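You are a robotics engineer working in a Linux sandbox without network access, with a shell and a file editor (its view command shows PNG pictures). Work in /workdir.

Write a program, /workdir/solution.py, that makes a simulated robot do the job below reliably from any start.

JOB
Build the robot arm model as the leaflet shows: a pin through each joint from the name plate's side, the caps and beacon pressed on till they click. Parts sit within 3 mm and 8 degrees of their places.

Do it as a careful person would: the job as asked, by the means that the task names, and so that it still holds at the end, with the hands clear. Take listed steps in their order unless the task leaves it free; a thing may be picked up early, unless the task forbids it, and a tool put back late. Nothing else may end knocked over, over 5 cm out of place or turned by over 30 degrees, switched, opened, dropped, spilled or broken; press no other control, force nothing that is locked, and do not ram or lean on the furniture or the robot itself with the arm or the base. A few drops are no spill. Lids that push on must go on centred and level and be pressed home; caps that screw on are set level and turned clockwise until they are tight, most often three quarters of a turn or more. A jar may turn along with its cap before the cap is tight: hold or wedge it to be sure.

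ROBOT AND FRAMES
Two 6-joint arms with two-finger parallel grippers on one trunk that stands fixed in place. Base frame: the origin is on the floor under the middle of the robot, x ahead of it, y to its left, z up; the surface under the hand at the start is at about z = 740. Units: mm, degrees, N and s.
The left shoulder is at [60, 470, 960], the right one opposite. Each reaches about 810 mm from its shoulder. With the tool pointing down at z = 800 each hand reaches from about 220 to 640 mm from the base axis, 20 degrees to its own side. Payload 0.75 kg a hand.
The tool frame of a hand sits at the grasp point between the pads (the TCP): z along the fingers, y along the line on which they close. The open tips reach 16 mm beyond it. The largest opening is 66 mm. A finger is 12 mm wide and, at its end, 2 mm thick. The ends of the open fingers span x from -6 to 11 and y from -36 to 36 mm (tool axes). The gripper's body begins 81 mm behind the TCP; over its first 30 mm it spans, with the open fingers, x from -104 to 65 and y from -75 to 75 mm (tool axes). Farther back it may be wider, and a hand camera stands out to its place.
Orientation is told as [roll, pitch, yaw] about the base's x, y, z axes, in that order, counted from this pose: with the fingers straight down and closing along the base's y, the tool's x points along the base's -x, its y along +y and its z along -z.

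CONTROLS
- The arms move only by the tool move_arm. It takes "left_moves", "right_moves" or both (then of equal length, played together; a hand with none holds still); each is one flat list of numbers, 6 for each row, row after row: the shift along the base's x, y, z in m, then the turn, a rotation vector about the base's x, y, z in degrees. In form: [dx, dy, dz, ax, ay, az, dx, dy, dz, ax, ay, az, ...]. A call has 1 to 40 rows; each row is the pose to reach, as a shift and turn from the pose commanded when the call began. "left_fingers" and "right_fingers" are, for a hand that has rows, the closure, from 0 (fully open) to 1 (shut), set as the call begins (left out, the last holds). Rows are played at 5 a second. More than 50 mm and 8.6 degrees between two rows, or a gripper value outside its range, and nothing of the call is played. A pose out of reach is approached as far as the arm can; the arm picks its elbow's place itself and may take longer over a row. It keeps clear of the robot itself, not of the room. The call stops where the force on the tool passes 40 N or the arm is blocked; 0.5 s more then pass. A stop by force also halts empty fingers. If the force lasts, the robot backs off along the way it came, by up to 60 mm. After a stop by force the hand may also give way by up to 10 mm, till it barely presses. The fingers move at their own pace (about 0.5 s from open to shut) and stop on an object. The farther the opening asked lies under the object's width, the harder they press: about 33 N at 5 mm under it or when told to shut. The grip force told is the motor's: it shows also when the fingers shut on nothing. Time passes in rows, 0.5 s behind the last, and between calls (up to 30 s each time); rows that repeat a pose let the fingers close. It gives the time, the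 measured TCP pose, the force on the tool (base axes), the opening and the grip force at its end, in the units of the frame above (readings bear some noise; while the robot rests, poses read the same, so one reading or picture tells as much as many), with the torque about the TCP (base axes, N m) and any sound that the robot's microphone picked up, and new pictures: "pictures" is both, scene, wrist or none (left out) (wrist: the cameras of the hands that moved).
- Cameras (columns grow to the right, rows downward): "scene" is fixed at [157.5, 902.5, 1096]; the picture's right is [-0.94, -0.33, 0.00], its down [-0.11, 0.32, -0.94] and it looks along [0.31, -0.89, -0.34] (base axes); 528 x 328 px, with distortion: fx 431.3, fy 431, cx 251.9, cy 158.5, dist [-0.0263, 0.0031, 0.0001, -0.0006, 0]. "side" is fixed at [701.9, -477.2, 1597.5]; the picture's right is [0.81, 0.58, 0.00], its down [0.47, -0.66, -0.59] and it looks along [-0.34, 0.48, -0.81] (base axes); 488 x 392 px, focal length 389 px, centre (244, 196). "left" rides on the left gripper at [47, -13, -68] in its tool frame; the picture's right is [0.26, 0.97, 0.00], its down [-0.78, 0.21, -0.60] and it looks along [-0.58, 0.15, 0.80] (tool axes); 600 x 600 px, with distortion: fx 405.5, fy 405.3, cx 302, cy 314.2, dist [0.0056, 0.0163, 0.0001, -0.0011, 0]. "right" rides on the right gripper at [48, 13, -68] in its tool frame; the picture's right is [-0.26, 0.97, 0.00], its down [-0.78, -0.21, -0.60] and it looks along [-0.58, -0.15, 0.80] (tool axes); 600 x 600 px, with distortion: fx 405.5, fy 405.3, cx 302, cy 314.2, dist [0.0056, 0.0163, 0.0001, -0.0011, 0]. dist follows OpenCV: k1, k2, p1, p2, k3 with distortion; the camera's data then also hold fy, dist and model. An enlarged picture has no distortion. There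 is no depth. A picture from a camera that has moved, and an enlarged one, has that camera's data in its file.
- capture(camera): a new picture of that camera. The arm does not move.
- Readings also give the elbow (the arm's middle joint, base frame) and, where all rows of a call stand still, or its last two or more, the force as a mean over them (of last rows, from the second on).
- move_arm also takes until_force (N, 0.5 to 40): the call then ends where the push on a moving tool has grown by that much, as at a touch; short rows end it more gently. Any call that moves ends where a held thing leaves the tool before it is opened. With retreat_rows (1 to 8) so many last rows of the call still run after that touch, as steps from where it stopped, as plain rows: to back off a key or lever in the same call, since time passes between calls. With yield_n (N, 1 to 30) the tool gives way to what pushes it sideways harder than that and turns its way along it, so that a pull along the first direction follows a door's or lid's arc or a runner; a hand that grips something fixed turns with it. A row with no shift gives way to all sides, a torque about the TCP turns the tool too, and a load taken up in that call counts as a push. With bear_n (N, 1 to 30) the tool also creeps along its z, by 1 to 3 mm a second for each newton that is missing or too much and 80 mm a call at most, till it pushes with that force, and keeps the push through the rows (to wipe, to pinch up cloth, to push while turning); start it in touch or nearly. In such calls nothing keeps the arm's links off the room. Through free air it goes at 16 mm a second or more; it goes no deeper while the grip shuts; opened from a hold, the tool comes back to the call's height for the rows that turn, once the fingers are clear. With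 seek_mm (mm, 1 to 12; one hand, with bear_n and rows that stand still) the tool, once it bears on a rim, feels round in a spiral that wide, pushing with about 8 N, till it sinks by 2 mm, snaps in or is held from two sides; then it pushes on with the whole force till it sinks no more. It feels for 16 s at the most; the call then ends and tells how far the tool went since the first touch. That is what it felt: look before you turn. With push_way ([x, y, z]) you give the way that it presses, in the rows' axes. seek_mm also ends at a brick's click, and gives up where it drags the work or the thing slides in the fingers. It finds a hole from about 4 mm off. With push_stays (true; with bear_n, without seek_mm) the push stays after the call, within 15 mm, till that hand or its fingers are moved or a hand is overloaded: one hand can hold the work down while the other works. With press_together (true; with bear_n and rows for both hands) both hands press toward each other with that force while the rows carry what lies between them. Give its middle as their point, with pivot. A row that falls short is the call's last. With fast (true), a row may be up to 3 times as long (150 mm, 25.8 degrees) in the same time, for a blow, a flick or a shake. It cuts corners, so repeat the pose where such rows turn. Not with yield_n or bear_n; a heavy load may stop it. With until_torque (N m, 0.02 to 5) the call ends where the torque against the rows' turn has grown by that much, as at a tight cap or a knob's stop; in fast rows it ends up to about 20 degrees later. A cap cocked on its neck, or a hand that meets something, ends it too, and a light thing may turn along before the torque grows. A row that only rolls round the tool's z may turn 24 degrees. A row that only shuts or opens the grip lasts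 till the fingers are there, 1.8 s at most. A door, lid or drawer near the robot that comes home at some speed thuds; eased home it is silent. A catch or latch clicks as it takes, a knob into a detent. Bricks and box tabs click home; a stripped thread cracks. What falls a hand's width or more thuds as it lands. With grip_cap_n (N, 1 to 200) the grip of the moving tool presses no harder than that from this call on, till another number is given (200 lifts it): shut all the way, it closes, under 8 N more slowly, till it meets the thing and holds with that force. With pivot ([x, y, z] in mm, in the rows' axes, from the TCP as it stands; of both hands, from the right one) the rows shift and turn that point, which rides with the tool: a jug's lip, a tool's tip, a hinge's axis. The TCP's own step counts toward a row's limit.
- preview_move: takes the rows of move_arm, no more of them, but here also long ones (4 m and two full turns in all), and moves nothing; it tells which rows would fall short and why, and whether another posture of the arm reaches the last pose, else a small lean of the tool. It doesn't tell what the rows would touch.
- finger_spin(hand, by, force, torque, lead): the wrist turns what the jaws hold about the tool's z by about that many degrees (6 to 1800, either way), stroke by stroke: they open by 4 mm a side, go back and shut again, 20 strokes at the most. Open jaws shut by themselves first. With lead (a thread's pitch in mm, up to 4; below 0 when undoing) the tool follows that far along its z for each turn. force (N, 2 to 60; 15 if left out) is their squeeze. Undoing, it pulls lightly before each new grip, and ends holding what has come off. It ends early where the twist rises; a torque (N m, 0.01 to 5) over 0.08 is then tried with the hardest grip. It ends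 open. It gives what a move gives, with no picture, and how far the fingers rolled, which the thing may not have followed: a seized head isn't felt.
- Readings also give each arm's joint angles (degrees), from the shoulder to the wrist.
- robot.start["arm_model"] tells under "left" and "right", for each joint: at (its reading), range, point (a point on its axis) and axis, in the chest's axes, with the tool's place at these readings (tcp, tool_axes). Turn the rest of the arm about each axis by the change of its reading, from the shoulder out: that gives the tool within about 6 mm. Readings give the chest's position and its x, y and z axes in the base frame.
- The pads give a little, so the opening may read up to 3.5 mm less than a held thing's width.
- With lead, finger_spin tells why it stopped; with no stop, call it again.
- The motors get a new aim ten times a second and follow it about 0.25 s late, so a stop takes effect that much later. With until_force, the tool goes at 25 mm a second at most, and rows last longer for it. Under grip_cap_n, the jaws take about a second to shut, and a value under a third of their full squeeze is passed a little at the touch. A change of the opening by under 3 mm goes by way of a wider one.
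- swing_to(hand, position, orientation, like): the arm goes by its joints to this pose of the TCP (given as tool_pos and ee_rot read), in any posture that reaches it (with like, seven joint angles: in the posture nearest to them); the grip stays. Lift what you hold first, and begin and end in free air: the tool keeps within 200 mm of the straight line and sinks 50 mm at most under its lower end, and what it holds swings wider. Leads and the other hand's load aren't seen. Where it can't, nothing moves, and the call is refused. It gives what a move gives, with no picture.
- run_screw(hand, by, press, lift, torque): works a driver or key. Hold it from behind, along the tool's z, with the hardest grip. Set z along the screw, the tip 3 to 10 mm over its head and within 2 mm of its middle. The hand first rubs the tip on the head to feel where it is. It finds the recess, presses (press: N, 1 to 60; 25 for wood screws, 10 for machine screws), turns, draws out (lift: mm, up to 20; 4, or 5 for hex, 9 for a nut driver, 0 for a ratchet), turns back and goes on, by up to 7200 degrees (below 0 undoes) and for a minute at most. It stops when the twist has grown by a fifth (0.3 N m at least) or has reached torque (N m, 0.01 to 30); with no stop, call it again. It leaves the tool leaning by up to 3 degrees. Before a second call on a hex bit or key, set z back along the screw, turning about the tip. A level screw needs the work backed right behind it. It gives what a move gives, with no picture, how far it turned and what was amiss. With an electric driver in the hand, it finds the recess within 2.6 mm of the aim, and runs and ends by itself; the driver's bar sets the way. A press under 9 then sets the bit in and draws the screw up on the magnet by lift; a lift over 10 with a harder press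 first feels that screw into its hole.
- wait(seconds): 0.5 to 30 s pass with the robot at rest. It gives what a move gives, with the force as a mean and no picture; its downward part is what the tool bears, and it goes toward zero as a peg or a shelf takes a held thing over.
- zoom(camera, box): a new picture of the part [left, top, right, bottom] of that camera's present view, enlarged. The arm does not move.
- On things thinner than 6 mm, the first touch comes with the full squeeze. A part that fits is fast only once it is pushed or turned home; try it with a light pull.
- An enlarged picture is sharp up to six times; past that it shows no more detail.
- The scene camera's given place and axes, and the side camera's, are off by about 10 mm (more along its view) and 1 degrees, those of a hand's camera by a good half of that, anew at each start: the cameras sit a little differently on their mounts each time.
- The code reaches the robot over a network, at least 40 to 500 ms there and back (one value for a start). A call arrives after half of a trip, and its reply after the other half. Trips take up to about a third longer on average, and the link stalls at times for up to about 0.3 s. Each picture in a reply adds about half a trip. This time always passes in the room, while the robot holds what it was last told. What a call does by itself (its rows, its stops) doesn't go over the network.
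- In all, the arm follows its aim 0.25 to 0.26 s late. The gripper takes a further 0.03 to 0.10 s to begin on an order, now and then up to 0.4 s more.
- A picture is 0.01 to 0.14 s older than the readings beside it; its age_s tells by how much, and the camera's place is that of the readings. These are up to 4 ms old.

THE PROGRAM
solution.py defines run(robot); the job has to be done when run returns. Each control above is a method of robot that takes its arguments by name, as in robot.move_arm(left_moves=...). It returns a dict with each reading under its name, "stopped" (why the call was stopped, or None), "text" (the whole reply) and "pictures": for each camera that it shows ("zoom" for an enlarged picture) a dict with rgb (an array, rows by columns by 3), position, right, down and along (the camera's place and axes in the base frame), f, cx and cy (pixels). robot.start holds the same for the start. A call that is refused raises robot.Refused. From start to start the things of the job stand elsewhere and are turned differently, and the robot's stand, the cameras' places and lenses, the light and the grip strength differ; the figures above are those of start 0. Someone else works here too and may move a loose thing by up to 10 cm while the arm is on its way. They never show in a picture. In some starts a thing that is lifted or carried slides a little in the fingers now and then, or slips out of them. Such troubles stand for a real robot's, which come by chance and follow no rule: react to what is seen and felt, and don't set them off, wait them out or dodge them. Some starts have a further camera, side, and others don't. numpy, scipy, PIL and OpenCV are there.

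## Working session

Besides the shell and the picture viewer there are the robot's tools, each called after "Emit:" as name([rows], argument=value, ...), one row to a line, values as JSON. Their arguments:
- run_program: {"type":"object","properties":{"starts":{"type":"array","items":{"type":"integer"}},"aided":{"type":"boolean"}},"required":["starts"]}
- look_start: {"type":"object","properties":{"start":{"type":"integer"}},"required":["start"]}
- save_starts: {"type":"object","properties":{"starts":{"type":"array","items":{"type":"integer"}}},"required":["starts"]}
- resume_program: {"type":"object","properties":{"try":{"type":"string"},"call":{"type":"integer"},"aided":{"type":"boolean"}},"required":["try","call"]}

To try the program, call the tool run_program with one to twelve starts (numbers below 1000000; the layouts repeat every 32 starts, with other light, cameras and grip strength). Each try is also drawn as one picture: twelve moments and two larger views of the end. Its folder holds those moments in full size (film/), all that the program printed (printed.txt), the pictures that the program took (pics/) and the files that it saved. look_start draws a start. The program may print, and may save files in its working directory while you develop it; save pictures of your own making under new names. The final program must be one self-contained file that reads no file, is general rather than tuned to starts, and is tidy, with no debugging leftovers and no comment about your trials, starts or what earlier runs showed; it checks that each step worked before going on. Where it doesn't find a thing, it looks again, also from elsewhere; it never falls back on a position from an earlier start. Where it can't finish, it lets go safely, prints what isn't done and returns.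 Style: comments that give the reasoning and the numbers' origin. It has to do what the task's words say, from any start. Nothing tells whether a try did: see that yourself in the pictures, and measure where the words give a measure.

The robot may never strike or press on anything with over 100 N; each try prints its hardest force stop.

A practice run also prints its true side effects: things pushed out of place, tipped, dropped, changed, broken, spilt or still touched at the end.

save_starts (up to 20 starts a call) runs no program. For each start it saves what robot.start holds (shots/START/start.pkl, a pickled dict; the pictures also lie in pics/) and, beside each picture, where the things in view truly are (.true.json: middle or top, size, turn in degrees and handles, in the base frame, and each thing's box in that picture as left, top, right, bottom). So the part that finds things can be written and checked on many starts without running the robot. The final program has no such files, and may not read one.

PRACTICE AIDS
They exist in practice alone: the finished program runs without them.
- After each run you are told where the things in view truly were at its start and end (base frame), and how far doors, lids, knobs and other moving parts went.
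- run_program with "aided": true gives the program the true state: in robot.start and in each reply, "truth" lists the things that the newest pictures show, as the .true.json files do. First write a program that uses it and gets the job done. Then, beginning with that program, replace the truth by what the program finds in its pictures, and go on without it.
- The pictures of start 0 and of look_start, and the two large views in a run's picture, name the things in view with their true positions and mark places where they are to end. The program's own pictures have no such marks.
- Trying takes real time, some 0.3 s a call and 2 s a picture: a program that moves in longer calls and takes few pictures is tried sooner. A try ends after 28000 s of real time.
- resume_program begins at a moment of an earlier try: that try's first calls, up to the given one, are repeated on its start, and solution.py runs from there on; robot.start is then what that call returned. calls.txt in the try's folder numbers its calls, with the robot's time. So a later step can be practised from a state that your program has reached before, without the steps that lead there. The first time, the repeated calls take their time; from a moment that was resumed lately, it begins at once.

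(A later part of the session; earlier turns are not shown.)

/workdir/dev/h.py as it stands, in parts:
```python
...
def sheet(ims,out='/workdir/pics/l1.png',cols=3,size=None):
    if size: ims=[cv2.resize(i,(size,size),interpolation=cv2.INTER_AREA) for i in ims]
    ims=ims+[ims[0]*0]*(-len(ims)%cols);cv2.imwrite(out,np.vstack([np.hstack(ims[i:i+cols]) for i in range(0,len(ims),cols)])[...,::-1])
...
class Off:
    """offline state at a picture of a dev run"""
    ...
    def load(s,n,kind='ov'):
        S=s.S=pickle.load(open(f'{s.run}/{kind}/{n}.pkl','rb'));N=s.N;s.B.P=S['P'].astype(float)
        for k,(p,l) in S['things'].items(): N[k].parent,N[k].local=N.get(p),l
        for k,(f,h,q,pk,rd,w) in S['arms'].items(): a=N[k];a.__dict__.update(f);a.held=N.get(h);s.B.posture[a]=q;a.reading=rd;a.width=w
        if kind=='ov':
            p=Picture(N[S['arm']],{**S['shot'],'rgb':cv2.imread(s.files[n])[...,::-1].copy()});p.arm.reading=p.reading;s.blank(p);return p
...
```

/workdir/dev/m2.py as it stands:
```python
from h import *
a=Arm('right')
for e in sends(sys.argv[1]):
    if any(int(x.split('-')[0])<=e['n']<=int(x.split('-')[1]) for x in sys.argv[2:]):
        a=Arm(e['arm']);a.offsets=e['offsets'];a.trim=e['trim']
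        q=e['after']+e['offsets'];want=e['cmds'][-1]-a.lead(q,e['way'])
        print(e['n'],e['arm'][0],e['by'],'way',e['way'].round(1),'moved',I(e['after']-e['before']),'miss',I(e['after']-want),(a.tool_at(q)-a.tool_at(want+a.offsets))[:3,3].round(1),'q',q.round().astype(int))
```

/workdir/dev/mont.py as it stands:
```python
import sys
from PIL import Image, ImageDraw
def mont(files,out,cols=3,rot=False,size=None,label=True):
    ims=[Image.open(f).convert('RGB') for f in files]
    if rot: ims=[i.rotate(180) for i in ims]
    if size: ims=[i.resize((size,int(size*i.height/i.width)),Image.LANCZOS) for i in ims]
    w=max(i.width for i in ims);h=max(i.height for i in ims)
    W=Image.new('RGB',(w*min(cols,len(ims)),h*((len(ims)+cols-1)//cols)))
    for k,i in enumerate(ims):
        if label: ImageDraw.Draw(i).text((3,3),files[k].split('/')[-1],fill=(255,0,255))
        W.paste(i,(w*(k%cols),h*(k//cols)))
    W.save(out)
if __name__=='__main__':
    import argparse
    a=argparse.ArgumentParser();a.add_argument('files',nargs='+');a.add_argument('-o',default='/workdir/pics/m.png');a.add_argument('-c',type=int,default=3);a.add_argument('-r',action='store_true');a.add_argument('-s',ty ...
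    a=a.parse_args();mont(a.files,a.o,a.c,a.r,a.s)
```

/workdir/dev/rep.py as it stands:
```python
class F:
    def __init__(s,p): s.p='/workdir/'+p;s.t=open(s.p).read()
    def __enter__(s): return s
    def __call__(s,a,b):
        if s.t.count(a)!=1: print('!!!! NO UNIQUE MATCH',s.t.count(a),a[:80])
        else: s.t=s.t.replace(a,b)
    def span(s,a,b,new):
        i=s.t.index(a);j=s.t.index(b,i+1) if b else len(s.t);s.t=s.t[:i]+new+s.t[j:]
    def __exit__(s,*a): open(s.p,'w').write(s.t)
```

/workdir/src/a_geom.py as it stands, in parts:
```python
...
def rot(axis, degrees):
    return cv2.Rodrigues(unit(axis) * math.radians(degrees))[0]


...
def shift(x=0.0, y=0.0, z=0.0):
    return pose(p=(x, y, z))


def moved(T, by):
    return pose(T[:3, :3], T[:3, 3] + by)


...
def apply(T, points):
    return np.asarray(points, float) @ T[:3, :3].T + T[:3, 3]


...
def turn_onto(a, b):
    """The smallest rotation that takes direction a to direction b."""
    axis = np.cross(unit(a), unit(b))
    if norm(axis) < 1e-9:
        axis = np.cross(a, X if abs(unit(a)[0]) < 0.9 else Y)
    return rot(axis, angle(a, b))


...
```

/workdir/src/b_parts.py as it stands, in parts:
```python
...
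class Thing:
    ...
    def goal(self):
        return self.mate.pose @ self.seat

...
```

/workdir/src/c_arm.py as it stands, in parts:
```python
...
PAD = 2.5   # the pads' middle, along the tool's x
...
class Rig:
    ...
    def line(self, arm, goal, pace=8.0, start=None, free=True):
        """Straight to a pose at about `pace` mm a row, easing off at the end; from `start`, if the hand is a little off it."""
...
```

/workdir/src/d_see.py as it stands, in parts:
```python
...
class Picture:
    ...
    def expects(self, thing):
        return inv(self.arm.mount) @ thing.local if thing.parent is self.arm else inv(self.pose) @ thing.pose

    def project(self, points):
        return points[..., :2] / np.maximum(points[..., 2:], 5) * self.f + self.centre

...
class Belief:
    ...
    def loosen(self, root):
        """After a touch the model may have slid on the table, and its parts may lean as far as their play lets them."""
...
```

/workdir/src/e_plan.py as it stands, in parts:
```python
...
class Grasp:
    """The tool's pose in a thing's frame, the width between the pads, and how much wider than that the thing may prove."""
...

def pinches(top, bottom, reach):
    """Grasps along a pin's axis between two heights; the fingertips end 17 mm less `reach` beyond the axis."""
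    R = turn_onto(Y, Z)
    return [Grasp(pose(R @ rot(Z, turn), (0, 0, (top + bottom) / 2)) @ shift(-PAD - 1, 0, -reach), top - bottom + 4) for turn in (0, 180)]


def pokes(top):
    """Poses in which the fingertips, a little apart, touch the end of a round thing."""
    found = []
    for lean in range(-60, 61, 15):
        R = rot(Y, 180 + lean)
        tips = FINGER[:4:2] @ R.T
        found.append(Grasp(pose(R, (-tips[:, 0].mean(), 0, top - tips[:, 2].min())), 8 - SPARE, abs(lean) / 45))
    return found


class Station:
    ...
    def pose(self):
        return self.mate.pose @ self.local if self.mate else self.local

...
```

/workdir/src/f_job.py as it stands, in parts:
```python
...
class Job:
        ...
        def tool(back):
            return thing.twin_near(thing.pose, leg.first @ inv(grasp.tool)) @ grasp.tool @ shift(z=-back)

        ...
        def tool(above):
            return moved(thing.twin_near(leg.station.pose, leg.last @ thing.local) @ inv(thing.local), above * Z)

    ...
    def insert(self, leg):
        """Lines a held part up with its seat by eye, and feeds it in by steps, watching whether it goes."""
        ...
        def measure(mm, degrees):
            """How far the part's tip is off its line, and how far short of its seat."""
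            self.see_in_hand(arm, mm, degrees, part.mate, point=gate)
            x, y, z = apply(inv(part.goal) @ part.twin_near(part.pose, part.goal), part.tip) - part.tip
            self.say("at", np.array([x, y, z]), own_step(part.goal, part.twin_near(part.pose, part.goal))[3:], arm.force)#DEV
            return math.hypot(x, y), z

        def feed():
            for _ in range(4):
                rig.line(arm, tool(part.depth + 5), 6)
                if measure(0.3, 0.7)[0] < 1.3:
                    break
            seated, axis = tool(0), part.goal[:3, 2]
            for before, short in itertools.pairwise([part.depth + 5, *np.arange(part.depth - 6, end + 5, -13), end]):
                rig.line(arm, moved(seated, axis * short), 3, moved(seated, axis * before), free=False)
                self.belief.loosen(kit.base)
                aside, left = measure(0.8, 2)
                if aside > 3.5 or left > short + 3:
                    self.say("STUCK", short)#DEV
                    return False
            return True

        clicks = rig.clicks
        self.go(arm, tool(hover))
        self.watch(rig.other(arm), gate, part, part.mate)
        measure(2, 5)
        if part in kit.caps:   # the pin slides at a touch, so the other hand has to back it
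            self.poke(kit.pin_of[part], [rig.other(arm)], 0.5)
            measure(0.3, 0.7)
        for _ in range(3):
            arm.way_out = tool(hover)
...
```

Emit:
resume_program(try="029_start1", call=249, aided=true)

```text
start 1: the program ran to its end; ended at 794 s after 105 calls; force stops 0; side effects: none; picture: runs/030_start1/film.png
truly, at the start (base frame, mm): model base middle [331.0, -27.0, 760.0], turned 57.0 degrees; pale green base ring middle [267.0, 161.0, 745.0], turned 71.0 degrees; green shoulder middle [493.0, -9.0, 769.0], turned 179.0 degrees; model motor middle [539.0, -343.0, 754.0], turned 82.0 degrees; cream upper arm middle [421.0, 286.0, 753.0], turned -109.0 degrees; green forearm middle [614.0, 206.0, 761.0], turned -86.0 degrees; steel counterweight middle [621.0, 57.0, 747.0], turned 124.0 degrees; cream gripper head middle [426.0, 438.0, 753.0], turned 127.0 degrees; orange finger middle [465.0, 144.0, 774.0], turned -91.0 degrees; orange finger middle [518.0, 143.0, 774.0], turned -91.0 degrees; black joint pin middle [384.0, -211.0, 757.0], turned -88.0 degrees; black joint pin middle [386.0, -259.0, 757.0], turned -88.0 degrees; black joint pin middle [388.0, -307.0, 757.0], turned -88.0 degrees; yellow cube middle [544.0, -118.0, 751.0], turned 131.0 degrees; green name plate middle [415.0, -360.0, 761.0], turned 2.0 degrees; blue pin cap middle [441.0, -208.0, 757.0], turned -88.0 degrees
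truly, at the end (base frame, mm): model base middle [371.0, -23.0, 760.0], turned -100.0 degrees; pale green base ring middle [385.0, 10.0, 759.0], turned 62.0 degrees; green shoulder middle [388.0, 24.0, 793.0], turned -100.0 degrees; model motor middle [393.0, 50.0, 795.0], turned -153.0 degrees; cream upper arm middle [388.0, 21.0, 850.0], turned 80.0 degrees; green forearm middle [614.0, 206.0, 761.0], turned -86.0 degrees; steel counterweight middle [621.0, 57.0, 747.0], turned 124.0 degrees; cream gripper head middle [426.0, 438.0, 753.0], turned 127.0 degrees; orange finger middle [465.0, 144.0, 774.0], turned -91.0 degrees; orange finger middle [518.0, 143.0, 774.0], turned -91.0 degrees; black joint pin middle [385.0, -211.0, 757.0], turned -88.0 degrees; black joint pin middle [386.0, -259.0, 757.0], turned -88.0 degrees; black joint pin middle [385.0, 10.0, 803.0], turned -100.0 degrees; yellow cube middle [366.0, -97.0, 765.0], turned 170.0 degrees; green name plate middle [415.0, -360.0, 761.0], turned 2.0 degrees; blue pin cap middle [441.0, -209.0, 757.0], turned -88.0 degrees
^^^^^^^^^^
TypeError: pinches() missing 1 required positional argument: 'reach'
```

```bash
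cd /workdir; dev/lg 030 | grep -v " look "
```

```text
249 0s CHECKPOINT upper arm cpu 1
249 0s plan upper arm [inf, inf, 5.4] [('left', 22, 3, 66), ('right', 22, 54, 30)]
256 571s grip upper arm [-0.7 -1. -0.2 0.3 0.1 -0.2] 20.7
266 595s grip upper arm [-0.6 -0. 1.3 0. -0.1 -0. ] 21.0
274 622s at [-0.8 -1.9 54.2] [-0.2 0.3 0.4] [-0.7 -1.6 0.5]
277 626s at [-0.7 0.7 40.6] [0.1 0.3 0.4] [-0.2 1.5 2.7]
280 631s at [ 0.8 0.1 26.2] [-0.1 -0.5 -0.1] [1.7 3.8 1.9]
283 636s at [-0.1 -0.2 16.4] [-0.1 0. -0.1] [-2.4 -4.9 0.7]
286 640s at [-0.4 -0.3 1.8] [ 0. 0.1 -0.1] [0.1 2.2 1.7]
291 650s sits upper arm [-0.6 -0.2 -0.1 0.1 -0.3 -0. ]
291 650s CHECKPOINT shoulder pin cpu 10
291 650s plan shoulder pin [3.5] [('right', 22, 20, 20)]
298 674s grip shoulder pin [ 1.5 0.8 0. 0.1 0.4 -0. ] 20.8
303 687s at [-1.9 0.9 54. ] [-1. 1. -0.] [-2. -4.7 2. ]
306 691s at [ 0.6 0.4 39.7] [-0.1 0.1 -0. ] [-3. -9.2 1.3]
309 696s at [ 0.3 0.2 28.6] [ 0.4 -0.2 0. ] [-4.7 -8.5 0.6]
312 700s at [-0.2 -0.4 17. ] [ 0.2 -0.3 0. ] [-2.9 -8. 1.6]
315 705s at [-0.1 0.2 1.7] [ 0.3 -0.1 0. ] [-4.4 -7.8 0.1]
320 714s sits shoulder pin [-0.4 0.1 2.6 1.5 -0.3 0. ]
320 714s CHECKPOINT shoulder cap cpu 16
320 714s plan shoulder cap [1.9] [('right', 22, 16, 33)]
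327 735s grip shoulder cap [-0.6 -0.3 -1. -0.1 -0.2 -0. ] 21.3
332 747s at [-0.4 -0.1 25.3] [ 1.1 0.4 -0. ] [-4. -2.9 2.1]
336 763s poke shoulder pin 2.5 48.4
339 767s at [-1.3 1.5 24.6] [ 1.4 0.7 -0. ] [-1.2 -1.4 0.6]
342 771s at [ 1.2 0.5 12.5] [ 0.4 -0.2 -0. ] [ 7.5 6.8 -2.8]
345 775s at [ 0.2 -0.1 11.4] [-0. -0.3 0. ] [-6.8 -5.7 1.6]
348 779s at [0.4 0.5 1.9] [ 0. -0.9 0. ] [ 8.2 6.9 -2.7]
354 792s sits shoulder cap [ 0.1 0.1 1.2 -1.6 -0.2 0. ]
354 792s CHECKPOINT shoulder cap cpu 23
354 792s Traceback (most recent call last):
 File "solution.py", line 2179, in run
 File "solution.py", line 2188, in script
 File "solution.py", line 2088, in build
 File "solution.py", line 2033, in advance
 File "solution.py", line 2012, in press_on
TypeError: pinches() missing 1 required positional argument: 'reach'
354 792s CHECKPOINT end cpu 23
```

```bash
cd /workdir; cat > /tmp/e.py <<'E'
import sys;sys.path.insert(0,'dev')
from rep import *
with F('src/e_plan.py') as r:
    r.span('def pinches(','def pokes(','''def pinches(top, bottom):
    """Grasps along a pin's axis between two heights."""
    R = turn_onto(Y, Z)
    return [Grasp(pose(R @ rot(Z, turn), (0, 0, (top + bottom) / 2)) @ shift(-PAD - 1, 0, -reach), top - bottom + 2, reach / 5)
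            for turn in (0, 180) for reach in (5, 11)]


''')
E
python /tmp/e.py; dev/go 030 354 0
```

```text
RESUME = "/workdir/runs/030_start1/ck/354.pkl"; MAXSHAKE = 0
2190 lines
```

Emit:
resume_program(try="030_start1", call=354, aided=true)

```text
start 1: the program ran to its end; ended at 1428 s after 299 calls; force stops 0; side effects: arm finger0 is still touched; picture: runs/031_start1/film.png
truly, at the start (base frame, mm): model base middle [331.0, -27.0, 760.0], turned 57.0 degrees; pale green base ring middle [267.0, 161.0, 745.0], turned 71.0 degrees; green shoulder middle [493.0, -9.0, 769.0], turned 179.0 degrees; model motor middle [539.0, -343.0, 754.0], turned 82.0 degrees; cream upper arm middle [421.0, 286.0, 753.0], turned -109.0 degrees; green forearm middle [614.0, 206.0, 761.0], turned -86.0 degrees; steel counterweight middle [621.0, 57.0, 747.0], turned 124.0 degrees; cream gripper head middle [426.0, 438.0, 753.0], turned 127.0 degrees; orange finger middle [465.0, 144.0, 774.0], turned -91.0 degrees; orange finger middle [518.0, 143.0, 774.0], turned -91.0 degrees; black joint pin middle [384.0, -211.0, 757.0], turned -88.0 degrees; black joint pin middle [386.0, -259.0, 757.0], turned -88.0 degrees; black joint pin middle [388.0, -307.0, 757.0], turned -88.0 degrees; yellow cube middle [544.0, -118.0, 751.0], turned 131.0 degrees; green name plate middle [415.0, -360.0, 761.0], turned 2.0 degrees; blue pin cap middle [441.0, -208.0, 757.0], turned -88.0 degrees
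truly, at the end (base frame, mm): model base middle [371.0, -23.0, 760.0], turned -100.0 degrees; pale green base ring middle [385.0, 10.0, 759.0], turned 62.0 degrees; green shoulder middle [388.0, 24.0, 793.0], turned -99.0 degrees; model motor middle [392.0, 50.0, 795.0], turned -152.0 degrees; cream upper arm middle [387.0, 20.0, 850.0], turned 81.0 degrees; green forearm middle [385.0, 6.0, 895.0], turned -99.0 degrees; steel counterweight middle [395.0, 65.0, 919.0], turned 103.0 degrees; cream gripper head middle [372.0, -80.0, 891.0], turned -99.0 degrees; orange finger middle [372.0, -90.0, 950.0], turned -99.0 degrees; orange finger middle [518.0, 143.0, 774.0], turned -91.0 degrees; black joint pin middle [374.0, -57.0, 889.0], turned -99.0 degrees; black joint pin middle [388.0, 30.0, 895.0], turned -99.0 degrees; black joint pin middle [384.0, 10.0, 803.0], turned -99.0 degrees; yellow cube middle [366.0, -97.0, 765.0], turned 170.0 degrees; green name plate middle [414.0, -363.0, 761.0], turned 2.0 degrees; blue pin cap middle [394.0, -60.0, 889.0], turned -99.0 degrees
                          ^^^^^^^^^^^^^^^^^^^^^^^^^^^^^^
RuntimeError: dev stop
```

```bash
cd /workdir; dev/lg 031 | grep -v " look "
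```

```text
354 0s CHECKPOINT shoulder cap cpu 1
363 817s pinched 45.6
363 817s pressed shoulder cap 1
366 822s CHECKPOINT forearm cpu 2
366 822s plan forearm [0.3] [('left', 26.8, 20, 10)]
373 841s grip forearm [ 0.8 -1.3 0.3 0.2 -0. -0.1] 26.1
378 854s at [ 0.9 -2.2 53.2] [-0.3 0.6 -1.1] [-1.1 1.6 0.2]
381 858s at [-0.3 -0.2 39.9] [ 0.2 0. -0.5] [ 8. -10.3 1.1]
384 862s at [ 1.2 0.4 28.3] [ 0.3 0.2 -1. ] [ 2. -1.9 1.9]
387 867s at [ 1.1 0.3 17.1] [-0. -0.9 -0.9] [ 1.9 -0.9 2.2]
390 871s at [0.8 0.9 0.4] [ 0.2 1.3 -0.4] [-0.9 2.9 1. ]
395 880s sits forearm [-0.1 0.2 0.4 0. 1.3 -0.4]
395 880s CHECKPOINT elbow pin cpu 6
395 880s plan elbow pin [2.4] [('right', 22, 20, 26)]
402 902s grip elbow pin [ 0.2 0.4 -0. 0.2 -0.1 -0.1] 21.0
407 913s at [-3. 1.2 56.2] [0.8 0.6 0. ] [-1.3 -1. 1.7]
410 917s at [ 0.1 0.2 39.4] [-0.1 0.1 -0. ] [-3.8 -5.9 -0.1]
413 922s at [ 0.7 -0.3 27.9] [-0.4 0.1 -0. ] [-3.1 -6.1 -0.5]
416 927s at [ 0.6 -0. 16.7] [ 0.4 -0.2 0. ] [-4. -7.5 -1. ]
419 932s at [-0.3 -0.2 1.6] [ 0.3 -0.2 0. ] [-4.3 -7.3 -0.8]
424 942s sits elbow pin [-0.3 -0.3 1.8 1.4 1. 0. ]
424 942s CHECKPOINT elbow cap cpu 12
424 942s plan elbow cap [1.9] [('right', 22, 15, 34)]
431 962s grip elbow cap [ 0.4 -0.9 -1.3 0. -0. 0. ] 21.2
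436 974s at [-0.8 -0.7 26.6] [ 0.8 0.1 -0. ] [-5.3 -5.4 0.2]
441 991s poke elbow pin 1.7 61.8
444 995s at [-2.2 0.9 25.6] [ 1.3 0.2 -0. ] [-2.5 -1.6 0.1]
447 999s at [ 0.5 -0.9 11.7] [ 0.5 -0.4 -0. ] [10. 8.6 -0.7]
450 1004s at [0.2 0.2 1.3] [-0.1 -0.1 0. ] [ 9.7 7.3 -0.6]
456 1016s sits elbow cap [ 0.1 0.6 0.9 -1.4 -0.1 0. ]
456 1016s CHECKPOINT elbow cap cpu 18
464 1042s pinched 45.6
464 1042s pressed elbow cap 1
467 1048s CHECKPOINT counterweight cpu 20
467 1048s plan counterweight [3.2] [('left', 20, 41, 39)]
473 1062s grip counterweight [ 0.3 -0.6 0.8 -0.1 -0.1 0.2] 18.5
478 1073s at [ 0.8 -2.7 26.7] [-0. 0.1 0. ] [-1.6 0.8 0.8]
481 1077s at [ 0.3 0.2 16.2] [-0.1 0.1 0. ] [-0.2 -0.4 2.4]
484 1082s at [-0. 0.4 5.2] [ 0.1 -0.3 0. ] [ 1.2 -0.7 2. ]
487 1086s at [ 0.7 -0. -0.1] [ 0.3 -1.4 0. ] [ 0.5 -1.1 2.9]
492 1095s sits counterweight [ 0.2 -0.1 -0.1 -0.2 1. -0. ]
492 1095s CHECKPOINT gripper head cpu 24
492 1095s plan gripper head [0.4] [('left', 26.8, 2, 21)]
499 1116s grip gripper head [ 0.4 0.4 -0.2 0.1 -0. 0.2] 26.4
504 1132s at [ 2.3 0.7 57.1] [ 2.5 -0.4 -0.8] [-1.2 2.3 -0.5]
507 1136s at [-1.6 -0.5 38. ] [-0.1 0.1 -0. ] [-0.4 0. 1.6]
510 1139s at [-0.3 0.6 39.1] [-0. -0.1 0.2] [-7.9 10.5 -3.1]
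513 1144s at [ 0.6 -0.2 29.5] [-0.2 -0.3 0. ] [ 9.6 -12.2 2. ]
516 1148s at [-0.1 -0.4 13.6] [-0.3 0. -0.9] [ 2.2 -3.5 2.6]
519 1153s at [ 0.8 -0.3 0.1] [-0.4 -1.8 -0. ] [ 3.3 -3. 2.5]
524 1162s sits gripper head [-0. 0.1 -0. 0.5 1.4 -0.2]
524 1162s CHECKPOINT wrist pin cpu 28
524 1162s plan wrist pin [1.8] [('right', 22, 20, 20)]
532 1184s grip wrist pin [ 0.2 -1.3 -0.3 0.3 0. -0.2] 20.7
537 1196s at [-1.1 0.8 58.9] [-0.5 -0.2 -0. ] [-1.5 -4.1 0.6]
540 1200s at [ 0.2 -0.6 39.9] [-0.1 0. -0. ] [-3.1 -5.1 1. ]
543 1204s at [-0. 1.4 28.4] [1.8 0.4 0. ] [-3. -3.9 1.6]
546 1209s at [-0.4 1.1 17.4] [ 1.7 -0.4 0. ] [-3.5 -6.6 0.8]
549 1213s at [-0.3 0.7 3.7] [ 1.6 -0.6 0. ] [-2.5 -4.8 0.4]
554 1223s sits wrist pin [-0.4 -0.3 3.4 1.8 -1.4 0. ]
554 1223s CHECKPOINT wrist cap cpu 34
554 1223s plan wrist cap [1.6] [('right', 22, 15, 23)]
561 1242s grip wrist cap [ 0.5 1.2 -0.6 0.2 -0. 0.2] 21.1
566 1254s at [-1.7 -0.9 25.5] [ 0.8 0.3 -0. ] [-4.4 -3.7 0. ]
571 1274s poke wrist pin 3.4 62.0
574 1278s at [-1.8 1.2 25.1] [ 0.8 0.4 -0. ] [-0.9 -1.3 -0.3]
577 1282s at [ 1. -0.9 12.3] [-0.1 0.7 0. ] [8.6 6. 0.1]
580 1285s at [ 0.9 0.1 11.8] [-0.1 0. 0. ] [-6.7 -5.8 0. ]
583 1289s at [ 0.8 -0.7 1.6] [-0.2 0.7 0. ] [ 7.8 5.8 -1. ]
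589 1302s sits wrist cap [-0. 0.5 1.7 -1.2 -0.1 0. ]
589 1302s CHECKPOINT wrist cap cpu 42
596 1325s pinched 46.0
596 1325s pressed wrist cap 1
599 1330s CHECKPOINT inner finger cpu 43
599 1330s plan inner finger [3.5] [('left', 24, 29, 28)]
606 1350s grip inner finger [-0.5 0.6 -1. -0.2 0.1 0.1] 22.8
611 1362s at [-0.3 -1.3 64.9] [-1.4 2.5 0.1] [ 1.8 -2.4 1.8]
614 1366s at [ 1.4 0.4 52.6] [-0.1 -0.3 0.1] [ 9.1 -12.9 2.2]
617 1369s at [ 0.5 1.1 53.1] [0.1 0. 0. ] [ 8.8 -11.5 1.7]
620 1374s at [-0.1 0. 41.1] [ 0.2 -0.6 -0.1] [ 8.3 -11.8 1.2]
623 1378s at [-1.7 -0.2 27.4] [ 0.3 -1.2 -0.2] [ 2.5 -1.9 2.6]
626 1383s at [-0.4 0.2 16. ] [ 0.4 -1.9 -0.4] [-2. 1.2 2. ]
629 1388s at [ 0.7 -0.1 4.2] [ 0.5 -2.1 0.2] [ 0.8 -0.5 2.1]
629 1388s STUCK 0.5
632 1394s at [ 1.3 -0.3 67.9] [ 0.3 -0.4 0.2] [-7.3 11. -3.5]
635 1398s at [ 0.8 0.2 52.6] [ 0.1 -0.7 0.2] [ 7.8 -12.6 1.7]
638 1403s at [ 1.3 0.2 50. ] [ 0.6 -0.5 -0.1] [ 5.6 -9.2 2.6]
638 1403s STUCK 41.0
641 1407s at [ 1. 0.5 67.8] [ 0.1 -0.3 0.1] [-8.8 11.9 -3.9]
644 1412s at [ 0.9 0.6 53.3] [-0.1 -0.6 -0.1] [ 7.8 -12.2 1.7]
647 1417s at [ 0.1 -0.7 42.3] [ 0. -0.4 -0.1] [ 7.1 -9.7 -0.3]
650 1421s at [-2.2 -0.9 31.7] [ 0.1 -0.1 -0.3] [ 3.4 -4.5 -0.2]
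650 1421s STUCK 28.0
653 1426s at [-1.2 1.3 66.5] [ 0. -0. -0.1] [-7.4 10.2 -3.2]
653 1426s TROUBLE the inner finger does not go into its seat
653 1426s CHECKPOINT inner finger shaken cpu 56
653 1426s Traceback (most recent call last):
 File "solution.py", line 2180, in run
 File "solution.py", line 2189, in script
 File "solution.py", line 2076, in build
 File "solution.py", line 2157, in step
RuntimeError: dev stop
653 1426s CHECKPOINT end cpu 56
```

```bash
cd /workdir; R=$(ls -d runs/031*); python dev/mont.py -c 3 -s 600 -o pics/m.png $R/ov/{616,617,628,629,638,650}.jpg
```

```text
(no output)
```

View /workdir/pics/m.png

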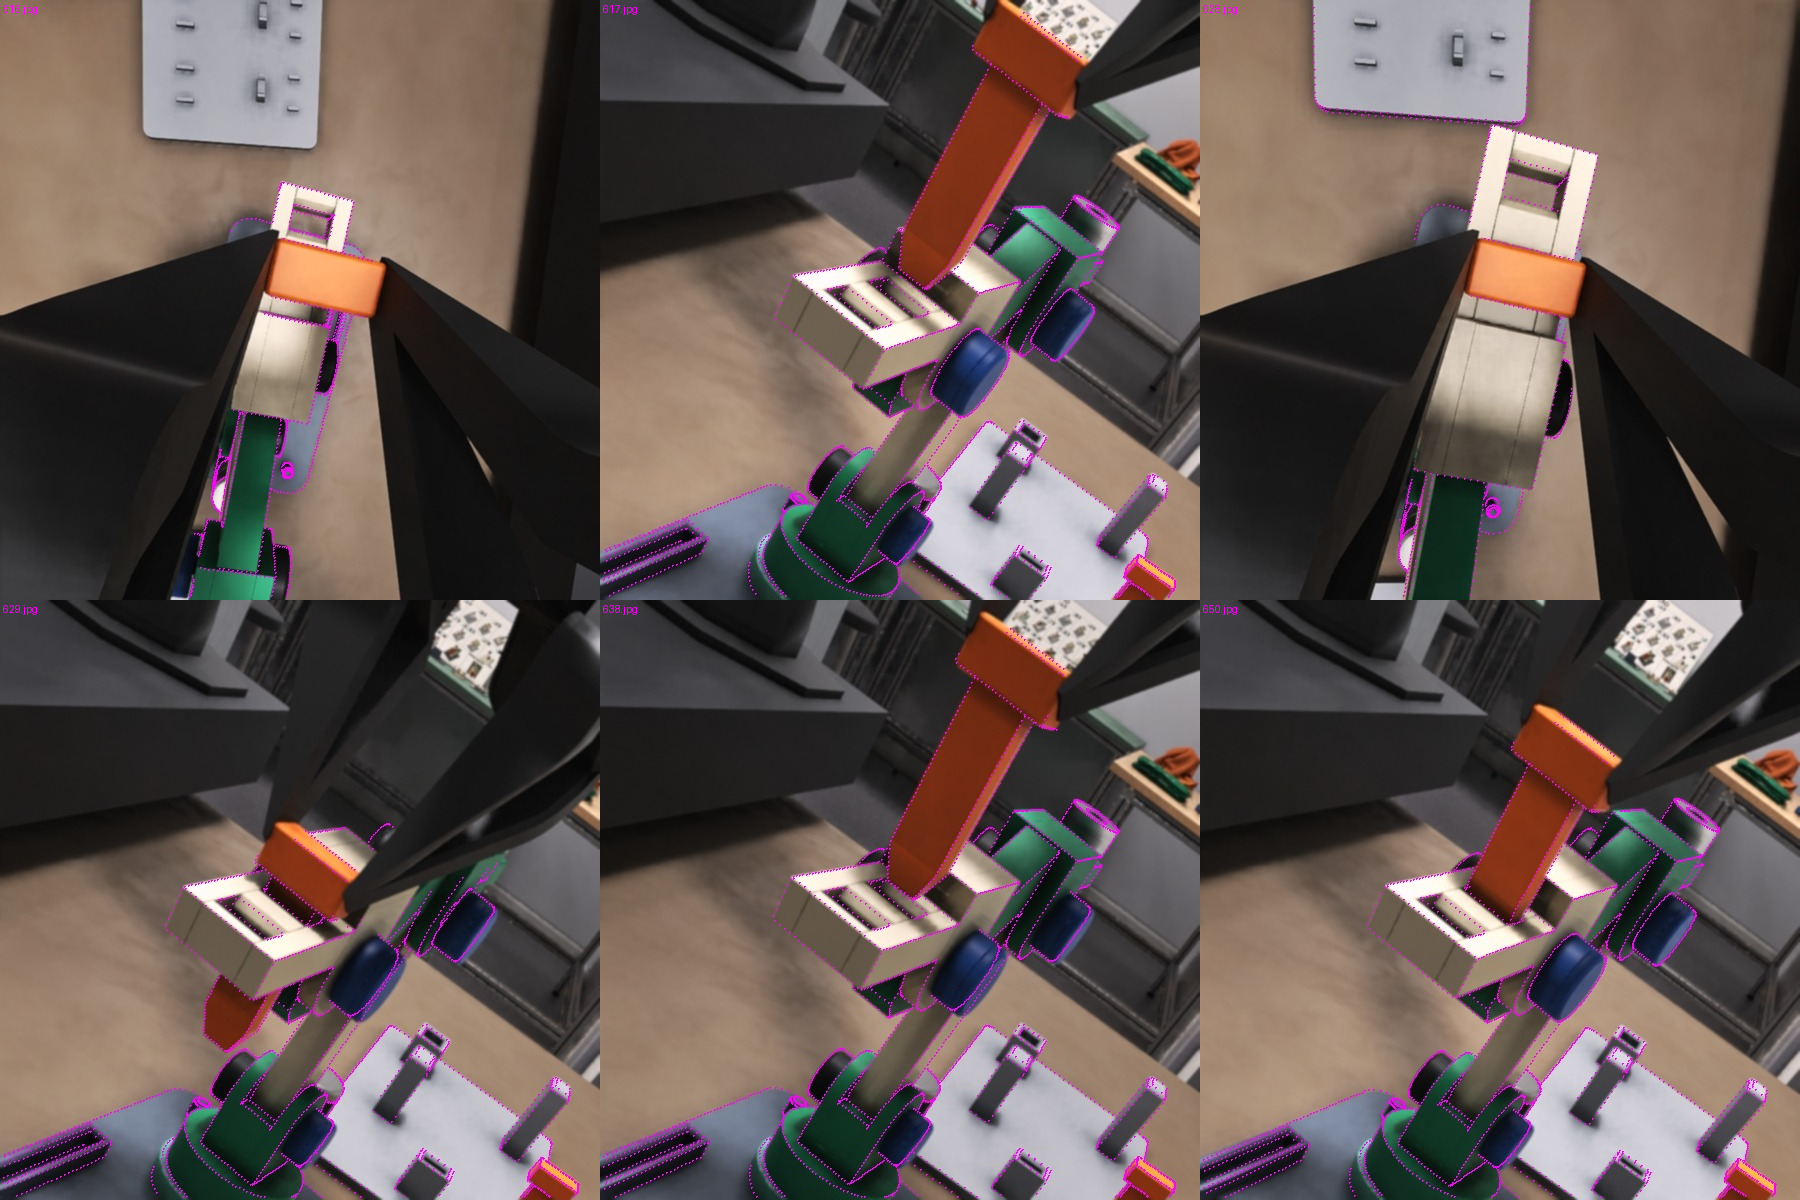

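```bash
cd /workdir/dev; python m2.py 031 611-653; grep -E "^(633|636|627) " ../runs/031*/replies.txt | cut -c1-420
```

```text
612 l line/follow way [ 1. -1.  1. -1. -1.  1.] moved [   47  -590  1448  -212 -1071   458] miss [  4   7  -8 -31 -14  16] [ 0.  -0.9  0.3] q [ -55   45   42  -21   71 -133]
615 l line/follow way [ 1. -1.  1.  1. -1.  1.] moved [  0 -14  15  23 -10   0] miss [  2   6 -23   2 -10  -7] [ 0.8 -0.6  0.9] q [ -55   45   42  -21   71 -133]
618 l line/follow way [ 1. -1.  1. -1. -1.  1.] moved [   9  -73  387  -68 -303  143] miss [  6 -18  55 -20 -49  33] [ 0.2  0.2 -0.8] q [ -55   44   46  -21   68 -132]
621 l line/follow way [ 1.  1.  1. -1. -1.  1.] moved [   5    1  256  -31 -242   88] miss [  4 -16  58  -9 -56  18] [ 0.4  0.3 -1.2] q [ -55   44   49  -22   65 -131]
624 l line/follow way [ 1.  1.  1. -1. -1.  1.] moved [   5   27  172  -52 -185  101] miss [  4  -1   9 -18 -22  18] [ 0.3 -0.3  0. ] q [ -55   45   50  -22   63 -130]
627 l line/follow way [ 1.  1.  1. -1. -1.  1.] moved [ -12   29  187  -41 -190   91] miss [ -9  -2 -20  -7  18  -4] [-1.  -0.8  1.4] q [ -55   45   52  -23   61 -129]
630 l line/follow way [-1.  1. -1.  1.  1. -1.] moved [  -27    29 -1284   221  1139  -543] miss [ -13  -56  132   -7 -114   28] [-1.  -0.7 -0.9] q [ -55   45   40  -20   73 -134]
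633 l line/follow way [ 1. -1.  1. -1. -1.  1.] moved [  14  -36  350  -51 -267  133] miss [ -3 -26  44 -14 -46   1] [-0.3 -0.5  0.7] q [ -55   45   43  -21   70 -133]
636 l line/follow way [-1. -1.  1. -1. -1.  1.] moved [-20 -12  56  52 -54  36] miss [-13 -46 -77  28  47 -19] [-0.3 -0.9  9.2] q [ -55   45   44  -20   70 -132]
639 l line/follow way [ 1.  1. -1. -1.  1. -1.] moved [  18   85 -479   -9  377 -159] miss [  0 -15  29  -6 -41  14] [ 0.3 -0.5  0.4] q [ -55   45   39  -20   73 -134]
642 l line/follow way [ 1. -1.  1. -1. -1.  1.] moved [  11  -36  342  -50 -256  130] miss [  8  17 -44 -26  22  10] [ 0.3 -0.6  1.1] q [ -55   45   42  -21   71 -133]
645 l line/follow way [-1. -1.  1. -1. -1.  1.] moved [ -18  -49  302    9 -237   73] miss [ -1 -36  66 -28 -56  29] [-0.7 -0.3  0.6] q [ -55   45   45  -21   69 -132]
648 l line/follow way [ 1. -1.  1. -1. -1.  1.] moved [  -2    3  196   -2 -163   78] miss [-10 -20  -9   9  21   3] [-1.  -0.1  2.5] q [ -55   45   47  -21   67 -131]
651 l line/follow way [ 1.  1. -1.  1.  1. -1.] moved [  12  101 -870   83  706 -300] miss [ 6  6 -8 25 11 -8] [ 1.2  0.8 -0.6] q [ -55   46   39  -20   74 -134]
627 move_arm {'left_moves': 10} t: 1388.3 | left_tool_pos: [369.7, -85.1, 923.2] | left_ee_rot: [-3.8, 31.5, 78.6] | left_contact_force: [0.8, -0.5, 2.1] | left_torque: [0.08, 0.13, -0.08] | left_width: 22.8 | left_grip_force: 33.1 | left_joint angles: [54.9, 44.7, 0.0, 52.7, 22.8, 59.1, 126.8] | right_tool_pos: [423.7, -269.2, 925.1] | right_ee_rot: [85.7, 44.0, 11.7] | right_contact_force: [-0.8, -0.6, 1.5] | right
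633 move_arm {'left_moves': 7} t: 1398.5 | left_tool_pos: [369.6, -87.6, 972.8] | left_ee_rot: [-3.7, 31.6, 78.7] | left_contact_force: [7.8, -12.6, 1.7] | left_torque: [0.16, 0.02, -0.06] | left_width: 22.8 | left_grip_force: 33.5 | left_joint angles: [55.0, 44.6, 0.0, 43.3, 21.1, 67.8, 130.9] | right_tool_pos: [423.7, -269.3, 924.7] | right_ee_rot: [85.7, 44.0, 11.7] | right_contact_force: [-1.3, -0.6, 0.7] | right
636 move_arm {'left_moves': 8} t: 1403.0 | left_tool_pos: [369.2, -87.8, 970.6] | left_ee_rot: [-4.4, 31.2, 78.1] | left_contact_force: [5.6, -9.2, 2.6] | left_torque: [0.16, 0.12, -0.04] | left_width: 22.8 | left_grip_force: 33.3 | left_joint angles: [55.2, 44.5, 0.0, 43.9, 20.6, 67.3, 130.5] | right_tool_pos: [423.7, -269.3, 924.2] | right_ee_rot: [85.7, 44.1, 11.7] | right_contact_force: [-0.7, -0.1, 1.0] | right_
```

```bash
cd /workdir; cat > dev/zc.py <<'E'
"""zc.py run thing[:x,y,z] mm n... : raw crops round a thing (suffix + for overlay)"""
from h import *
o=Off(sys.argv[1]);ims=[];name,*at=sys.argv[2].split(':');t=o.N[name];at=eval(at[0]) if at else t.shape.middle
for n in sys.argv[4:]:
    ov=n[-1]=='+';n=int(n.strip('+'));p=o.load(n);P=apply(p.expects(t),at);c=p.project(P);r=p.f*float(sys.argv[3])/2/P[2]
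    raw=cv2.imread(f'{o.run}/ov/{n}.jpg' if ov else o.files[n])[...,::-1]
    M=np.array([[250/r,0,250-c[0]*250/r],[0,250/r,250-c[1]*250/r]])
    im=cv2.warpAffine(raw,M,(500,500),flags=cv2.INTER_CUBIC);ims.append((255*(im/255.)**0.8).astype(np.uint8))
sheet(ims,'/workdir/pics/m.png',min(3,len(ims)))
E
cd dev; python zc.py 031 "gripper head:38,0,14" 60 617 638 629 628 637 650
```

```text
(no output)
```

View /workdir/pics/m.png

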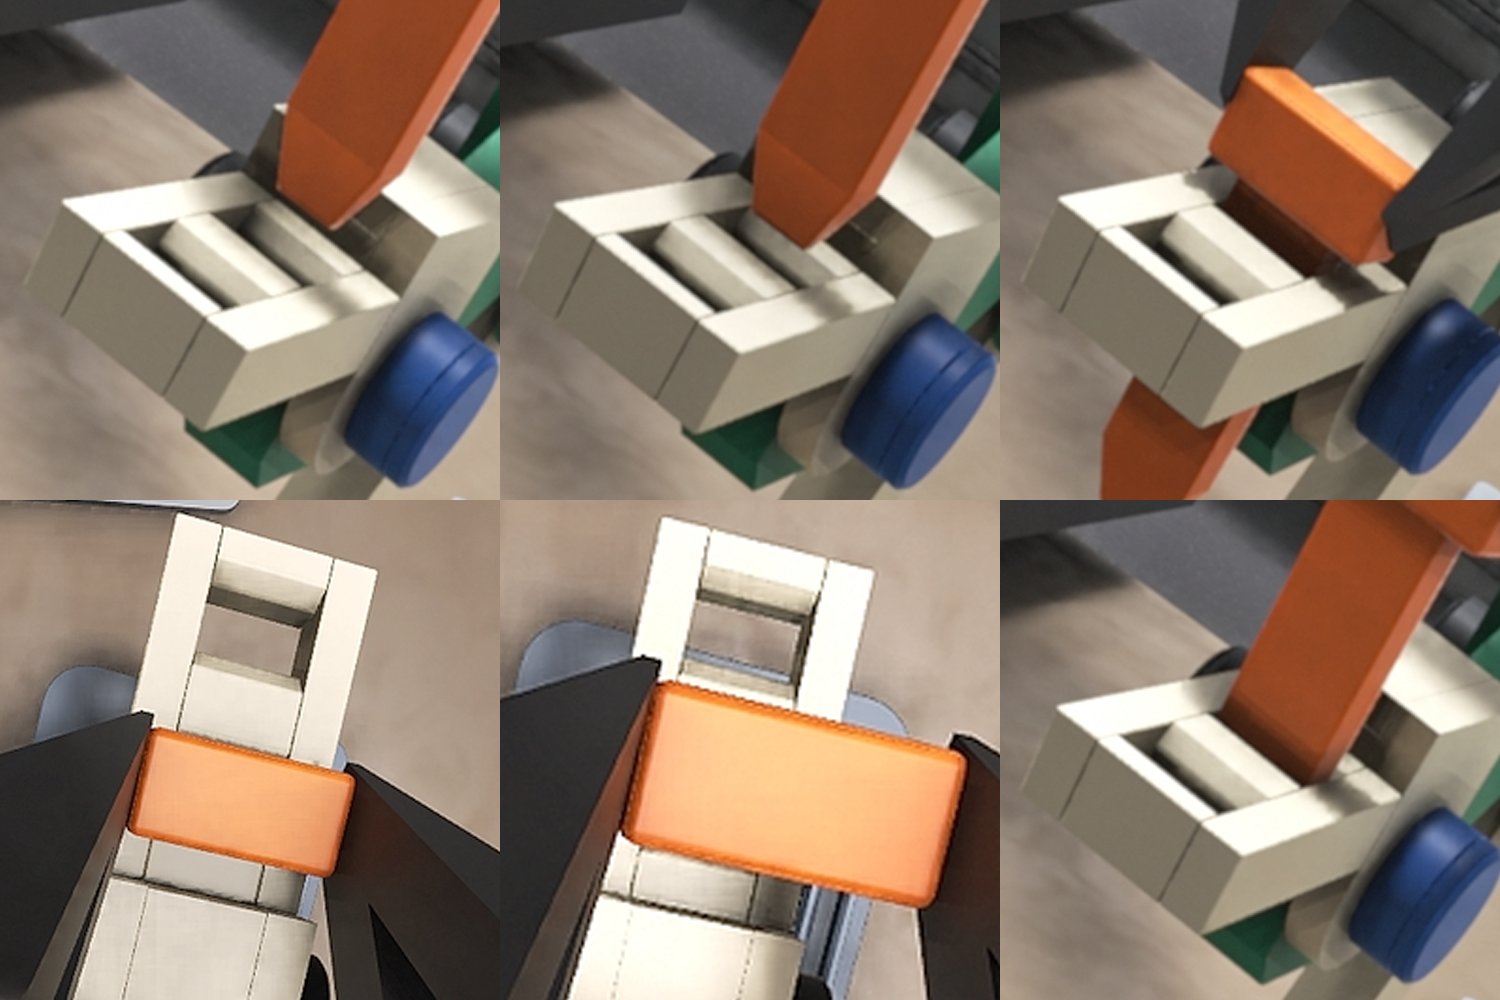

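```bash
cd /workdir; cat > /tmp/e.py <<'E'
import sys;sys.path.insert(0,'dev')
from rep import *
with F('src/f_job.py') as r:
    r.span('        def feed():','        clicks = rig.clicks','''        def feed():
            for _ in range(5):
                rig.line(arm, tool(part.depth + 5), 6)
                aside, left = measure(0.3, 0.7)
                if aside < 1.3:
                    break
            # From here on the line is kept: the mate gives way to the part, and to follow it would bend the model over.
            seated, axis, stalls = tool(0), part.goal[:3, 2], 0
            while left > end + 1.5 and aside < 4 and stalls < 3:
                step = left - end if left < end + 16 else 12
                rig.line(arm, moved(seated, axis * (axis @ (arm.tool - seated)[:3, 3] - step - stalls)), 3, free=False)
                self.belief.loosen(kit.base)
                before, (aside, left) = left, measure(0.8, 2)
                stalls += before - left < step / 3
            return aside < 4 and left < min(end + 4, part.depth - 2)

''')
E
python /tmp/e.py; dev/go 031 599 0
```

```text
RESUME = "/workdir/runs/031_start1/ck/599.pkl"; MAXSHAKE = 0
2191 lines
```

Emit:
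resume_program(try="031_start1", call=599, aided=true)

```text
start 1: the program ran to its end; ended at 1679 s after 172 calls; force stops 0; side effects: none; picture: runs/032_start1/film.png
truly, at the start (base frame, mm): model base middle [331.0, -27.0, 760.0], turned 57.0 degrees; pale green base ring middle [267.0, 161.0, 745.0], turned 71.0 degrees; green shoulder middle [493.0, -9.0, 769.0], turned 179.0 degrees; model motor middle [539.0, -343.0, 754.0], turned 82.0 degrees; cream upper arm middle [421.0, 286.0, 753.0], turned -109.0 degrees; green forearm middle [614.0, 206.0, 761.0], turned -86.0 degrees; steel counterweight middle [621.0, 57.0, 747.0], turned 124.0 degrees; cream gripper head middle [426.0, 438.0, 753.0], turned 127.0 degrees; orange finger middle [465.0, 144.0, 774.0], turned -91.0 degrees; orange finger middle [518.0, 143.0, 774.0], turned -91.0 degrees; black joint pin middle [384.0, -211.0, 757.0], turned -88.0 degrees; black joint pin middle [386.0, -259.0, 757.0], turned -88.0 degrees; black joint pin middle [388.0, -307.0, 757.0], turned -88.0 degrees; yellow cube middle [544.0, -118.0, 751.0], turned 131.0 degrees; green name plate middle [415.0, -360.0, 761.0], turned 2.0 degrees; blue pin cap middle [441.0, -208.0, 757.0], turned -88.0 degrees
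truly, at the end (base frame, mm): model base middle [374.0, -16.0, 760.0], turned -102.0 degrees; pale green base ring middle [388.0, 16.0, 759.0], turned 60.0 degrees; green shoulder middle [391.0, 30.0, 793.0], turned -101.0 degrees; model motor middle [396.0, 56.0, 795.0], turned -154.0 degrees; cream upper arm middle [390.0, 25.0, 850.0], turned 79.0 degrees; green forearm middle [387.0, 10.0, 895.0], turned -101.0 degrees; steel counterweight middle [399.0, 68.0, 921.0], turned 103.0 degrees; cream gripper head middle [371.0, -75.0, 889.0], turned -101.0 degrees; orange finger middle [370.0, -81.0, 882.0], turned -101.0 degrees; orange finger middle [366.0, -103.0, 880.0], turned -101.0 degrees; black joint pin middle [374.0, -52.0, 887.0], turned -101.0 degrees; black joint pin middle [391.0, 34.0, 896.0], turned -101.0 degrees; black joint pin middle [387.0, 16.0, 803.0], turned -101.0 degrees; yellow cube middle [366.0, -91.0, 765.0], turned 168.0 degrees; green name plate middle [329.0, -35.0, 769.0], turned 78.0 degrees; blue pin cap middle [394.0, -56.0, 887.0], turned -101.0 degrees
                          ^^^^^^^^^^^^^^^^^^^^^^^^^^^^^^
RuntimeError: dev stop
```

```bash
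cd /workdir; dev/lg 032 | grep -v " look "
```

```text
599 0s CHECKPOINT inner finger cpu 1
599 0s plan inner finger [3.5] [('left', 24, 29, 28)]
606 1349s grip inner finger [ 0.1 0. -1.2 -0.1 -0.2 -0.1] 22.9
611 1361s at [ 0.5 -0.8 66.4] [-0.8 2.2 0.2] [ 1.1 -0.9 1.8]
614 1365s at [ 1. 0.5 53.3] [0.1 0.2 0.2] [ 7.5 -11.8 2.1]
617 1370s at [ 0.1 -0.3 42.7] [ 0.1 -0.1 0. ] [ 8.8 -11.6 2.5]
620 1374s at [-1.7 -0.2 31.1] [ 0.6 -1.6 -0.2] [-0.5 0.5 1.5]
623 1379s at [-1. -0.2 25. ] [ 0.5 -4.1 0.1] [ 0. -2.7 4.5]
626 1384s at [ 0.2 -0.1 23.2] [ 0.8 -7.1 0.2] [ 4.4 -8.6 9.7]
629 1389s at [ 1.1 0.1 21. ] [ 1. -7.7 0.2] [ 4.1 -9.1 9.6]
632 1394s at [ 2.4 0.3 18.6] [ 1.2 -8.4 0.2] [ 3.6 -9.5 10.5]
635 1399s at [-0.8 1.5 67.4] [ 0.3 2.9 -0.4] [-7.2 10.1 -2.6]
638 1404s at [-0.2 -0.1 52.4] [-0.3 -0.2 -0. ] [ 8.2 -11.7 1.3]
641 1408s at [ 0.8 -0.1 43.9] [-0.2 -0.1 0.1] [ 6.6 -11. 1.4]
644 1413s at [-0.8 -0.7 33.8] [-0.1 -0.9 -0.2] [ 1.9 -1.6 3.5]
647 1418s at [-0.6 0.2 17.8] [ 0.1 -0.3 -0. ] [-2.5 3.4 1. ]
650 1422s at [-0.2 -0.3 4.4] [ 0.1 -0.3 -0. ] [ 1.1 -2.2 1.6]
653 1426s at [ 0.4 -0.3 1.3] [ 0.1 -0.7 0.1] [-1.8 2.6 1.5]
658 1436s sits inner finger [-0.4 -0.4 0.8 -0.3 1.4 0.4]
658 1436s CHECKPOINT outer finger cpu 13
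658 1436s plan outer finger [3.7] [('left', 24, 39, 36)]
665 1455s grip outer finger [-1. -0.3 0.1 0. -0.1 0.1] 22.7
670 1466s at [ 1.8 -0.2 70.9] [ 0.3 -1. -0.3] [-3.5 5.9 -1.1]
673 1471s at [ 1.9 -0.4 55.6] [ 0.3 -0.3 -0.3] [ 8.4 -11.9 2.4]
676 1474s at [-0.1 0.4 52.1] [ 0.1 -0.1 -0. ] [ 8.9 -13. 1.7]
679 1479s at [-0.1 0.5 40.6] [ 0.5 -0. 0. ] [ 6.4 -8.2 -0.1]
682 1484s at [-0.4 0.3 30.3] [0.5 0.1 0.2] [ 5.3 -7.7 0.4]
685 1489s at [-1.1 -0.1 21.9] [1.1 0.3 0.2] [ 7.8 -11.6 1.1]
688 1493s at [-1.5 0.4 7.2] [ 0.3 1.4 -0.2] [ 1.4 -2.7 2. ]
691 1498s at [-1.7 1.6 -5.3] [2. 4.2 0.5] [ 2.2 -1.9 2.4]
696 1507s sits outer finger [ 0.2 0.2 1.3 0.1 0.2 -0.2]
696 1507s CHECKPOINT beacon cpu 20
696 1507s plan beacon [2.8] [('right', 20, 40, 40)]
703 1534s grip beacon [ 1. -0.5 -0.8 0.2 0.3 -0.3] 18.6
708 1550s at [ 0.8 -2. 22. ] [-5.1 -0.2 0. ] [-3. -7. 1.3]
711 1553s at [ 2. 0.6 13.2] [-0.6 -0. -0. ] [-0.9 -1.9 1.5]
714 1557s at [ 1.6 0.2 13.3] [-0.3 -0. -0. ] [ -2.5 -11.1 2.8]
717 1560s at [ 1.2 0.9 12.8] [ 0.1 -0.2 -0. ] [ -3.3 -11. 1.7]
720 1564s at [ 0.6 -0. 12.8] [ 0.1 -0.2 -0. ] [-0.6 -1.9 0.9]
723 1568s at [0.6 0.7 1.6] [-0.4 -0.1 -0. ] [-0.2 -9. 3.1]
724 1572s press 4 [-0.4 -2.3 4.4] 0
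725 1574s press 9 [ -4.3 -13.9 10.8] 0
726 1576s press 15 [ -4.1 -14. 14.2] 0
731 1584s sits beacon [ 0. -0.1 1.3 0.1 0.5 -0. ]
731 1584s CHECKPOINT beacon cpu 30
736 1601s poke beacon 1.4 30.3
737 1606s pressed beacon 1
739 1610s CHECKPOINT name plate cpu 31
739 1610s plan name plate [1.6] [('right', 60, 36, 35)]
746 1632s grip name plate [ 0.1 0.3 0.1 -0. -0. 0.2] 58.8
751 1648s at [-0.2 -0.6 18.9] [-0.7 -0.2 0.5] [-1.9 -4. 2.1]
754 1652s at [-1.9 0.4 14.5] [0.3 0.4 0.3] [-1.5 -2.2 2.9]
757 1656s at [-0.2 0. 11.9] [-0.6 0.1 -0.2] [-2.2 -6.6 0.6]
760 1660s at [-1.9 0.8 7.1] [-2. 0.7 -0.2] [-2.2 -4.5 7.7]
763 1664s at [-1.4 0.2 6.4] [-3.7 0.7 -0. ] [-1.4 0.3 11.7]
766 1668s at [ 0.4 -0.4 0.2] [-6.9 0.1 -0.2] [0.3 1.2 4.4]
771 1677s sits name plate [ 0.5 -0. -0. 7.4 -0.2 -0.1]
771 1677s TROUBLE the name plate does not sit right
771 1677s CHECKPOINT base shaken cpu 40
771 1677s Traceback (most recent call last):
 File "solution.py", line 2181, in run
 File "solution.py", line 2190, in script
 File "solution.py", line 2077, in build
 File "solution.py", line 2158, in step
RuntimeError: dev stop
771 1677s CHECKPOINT end cpu 40
```

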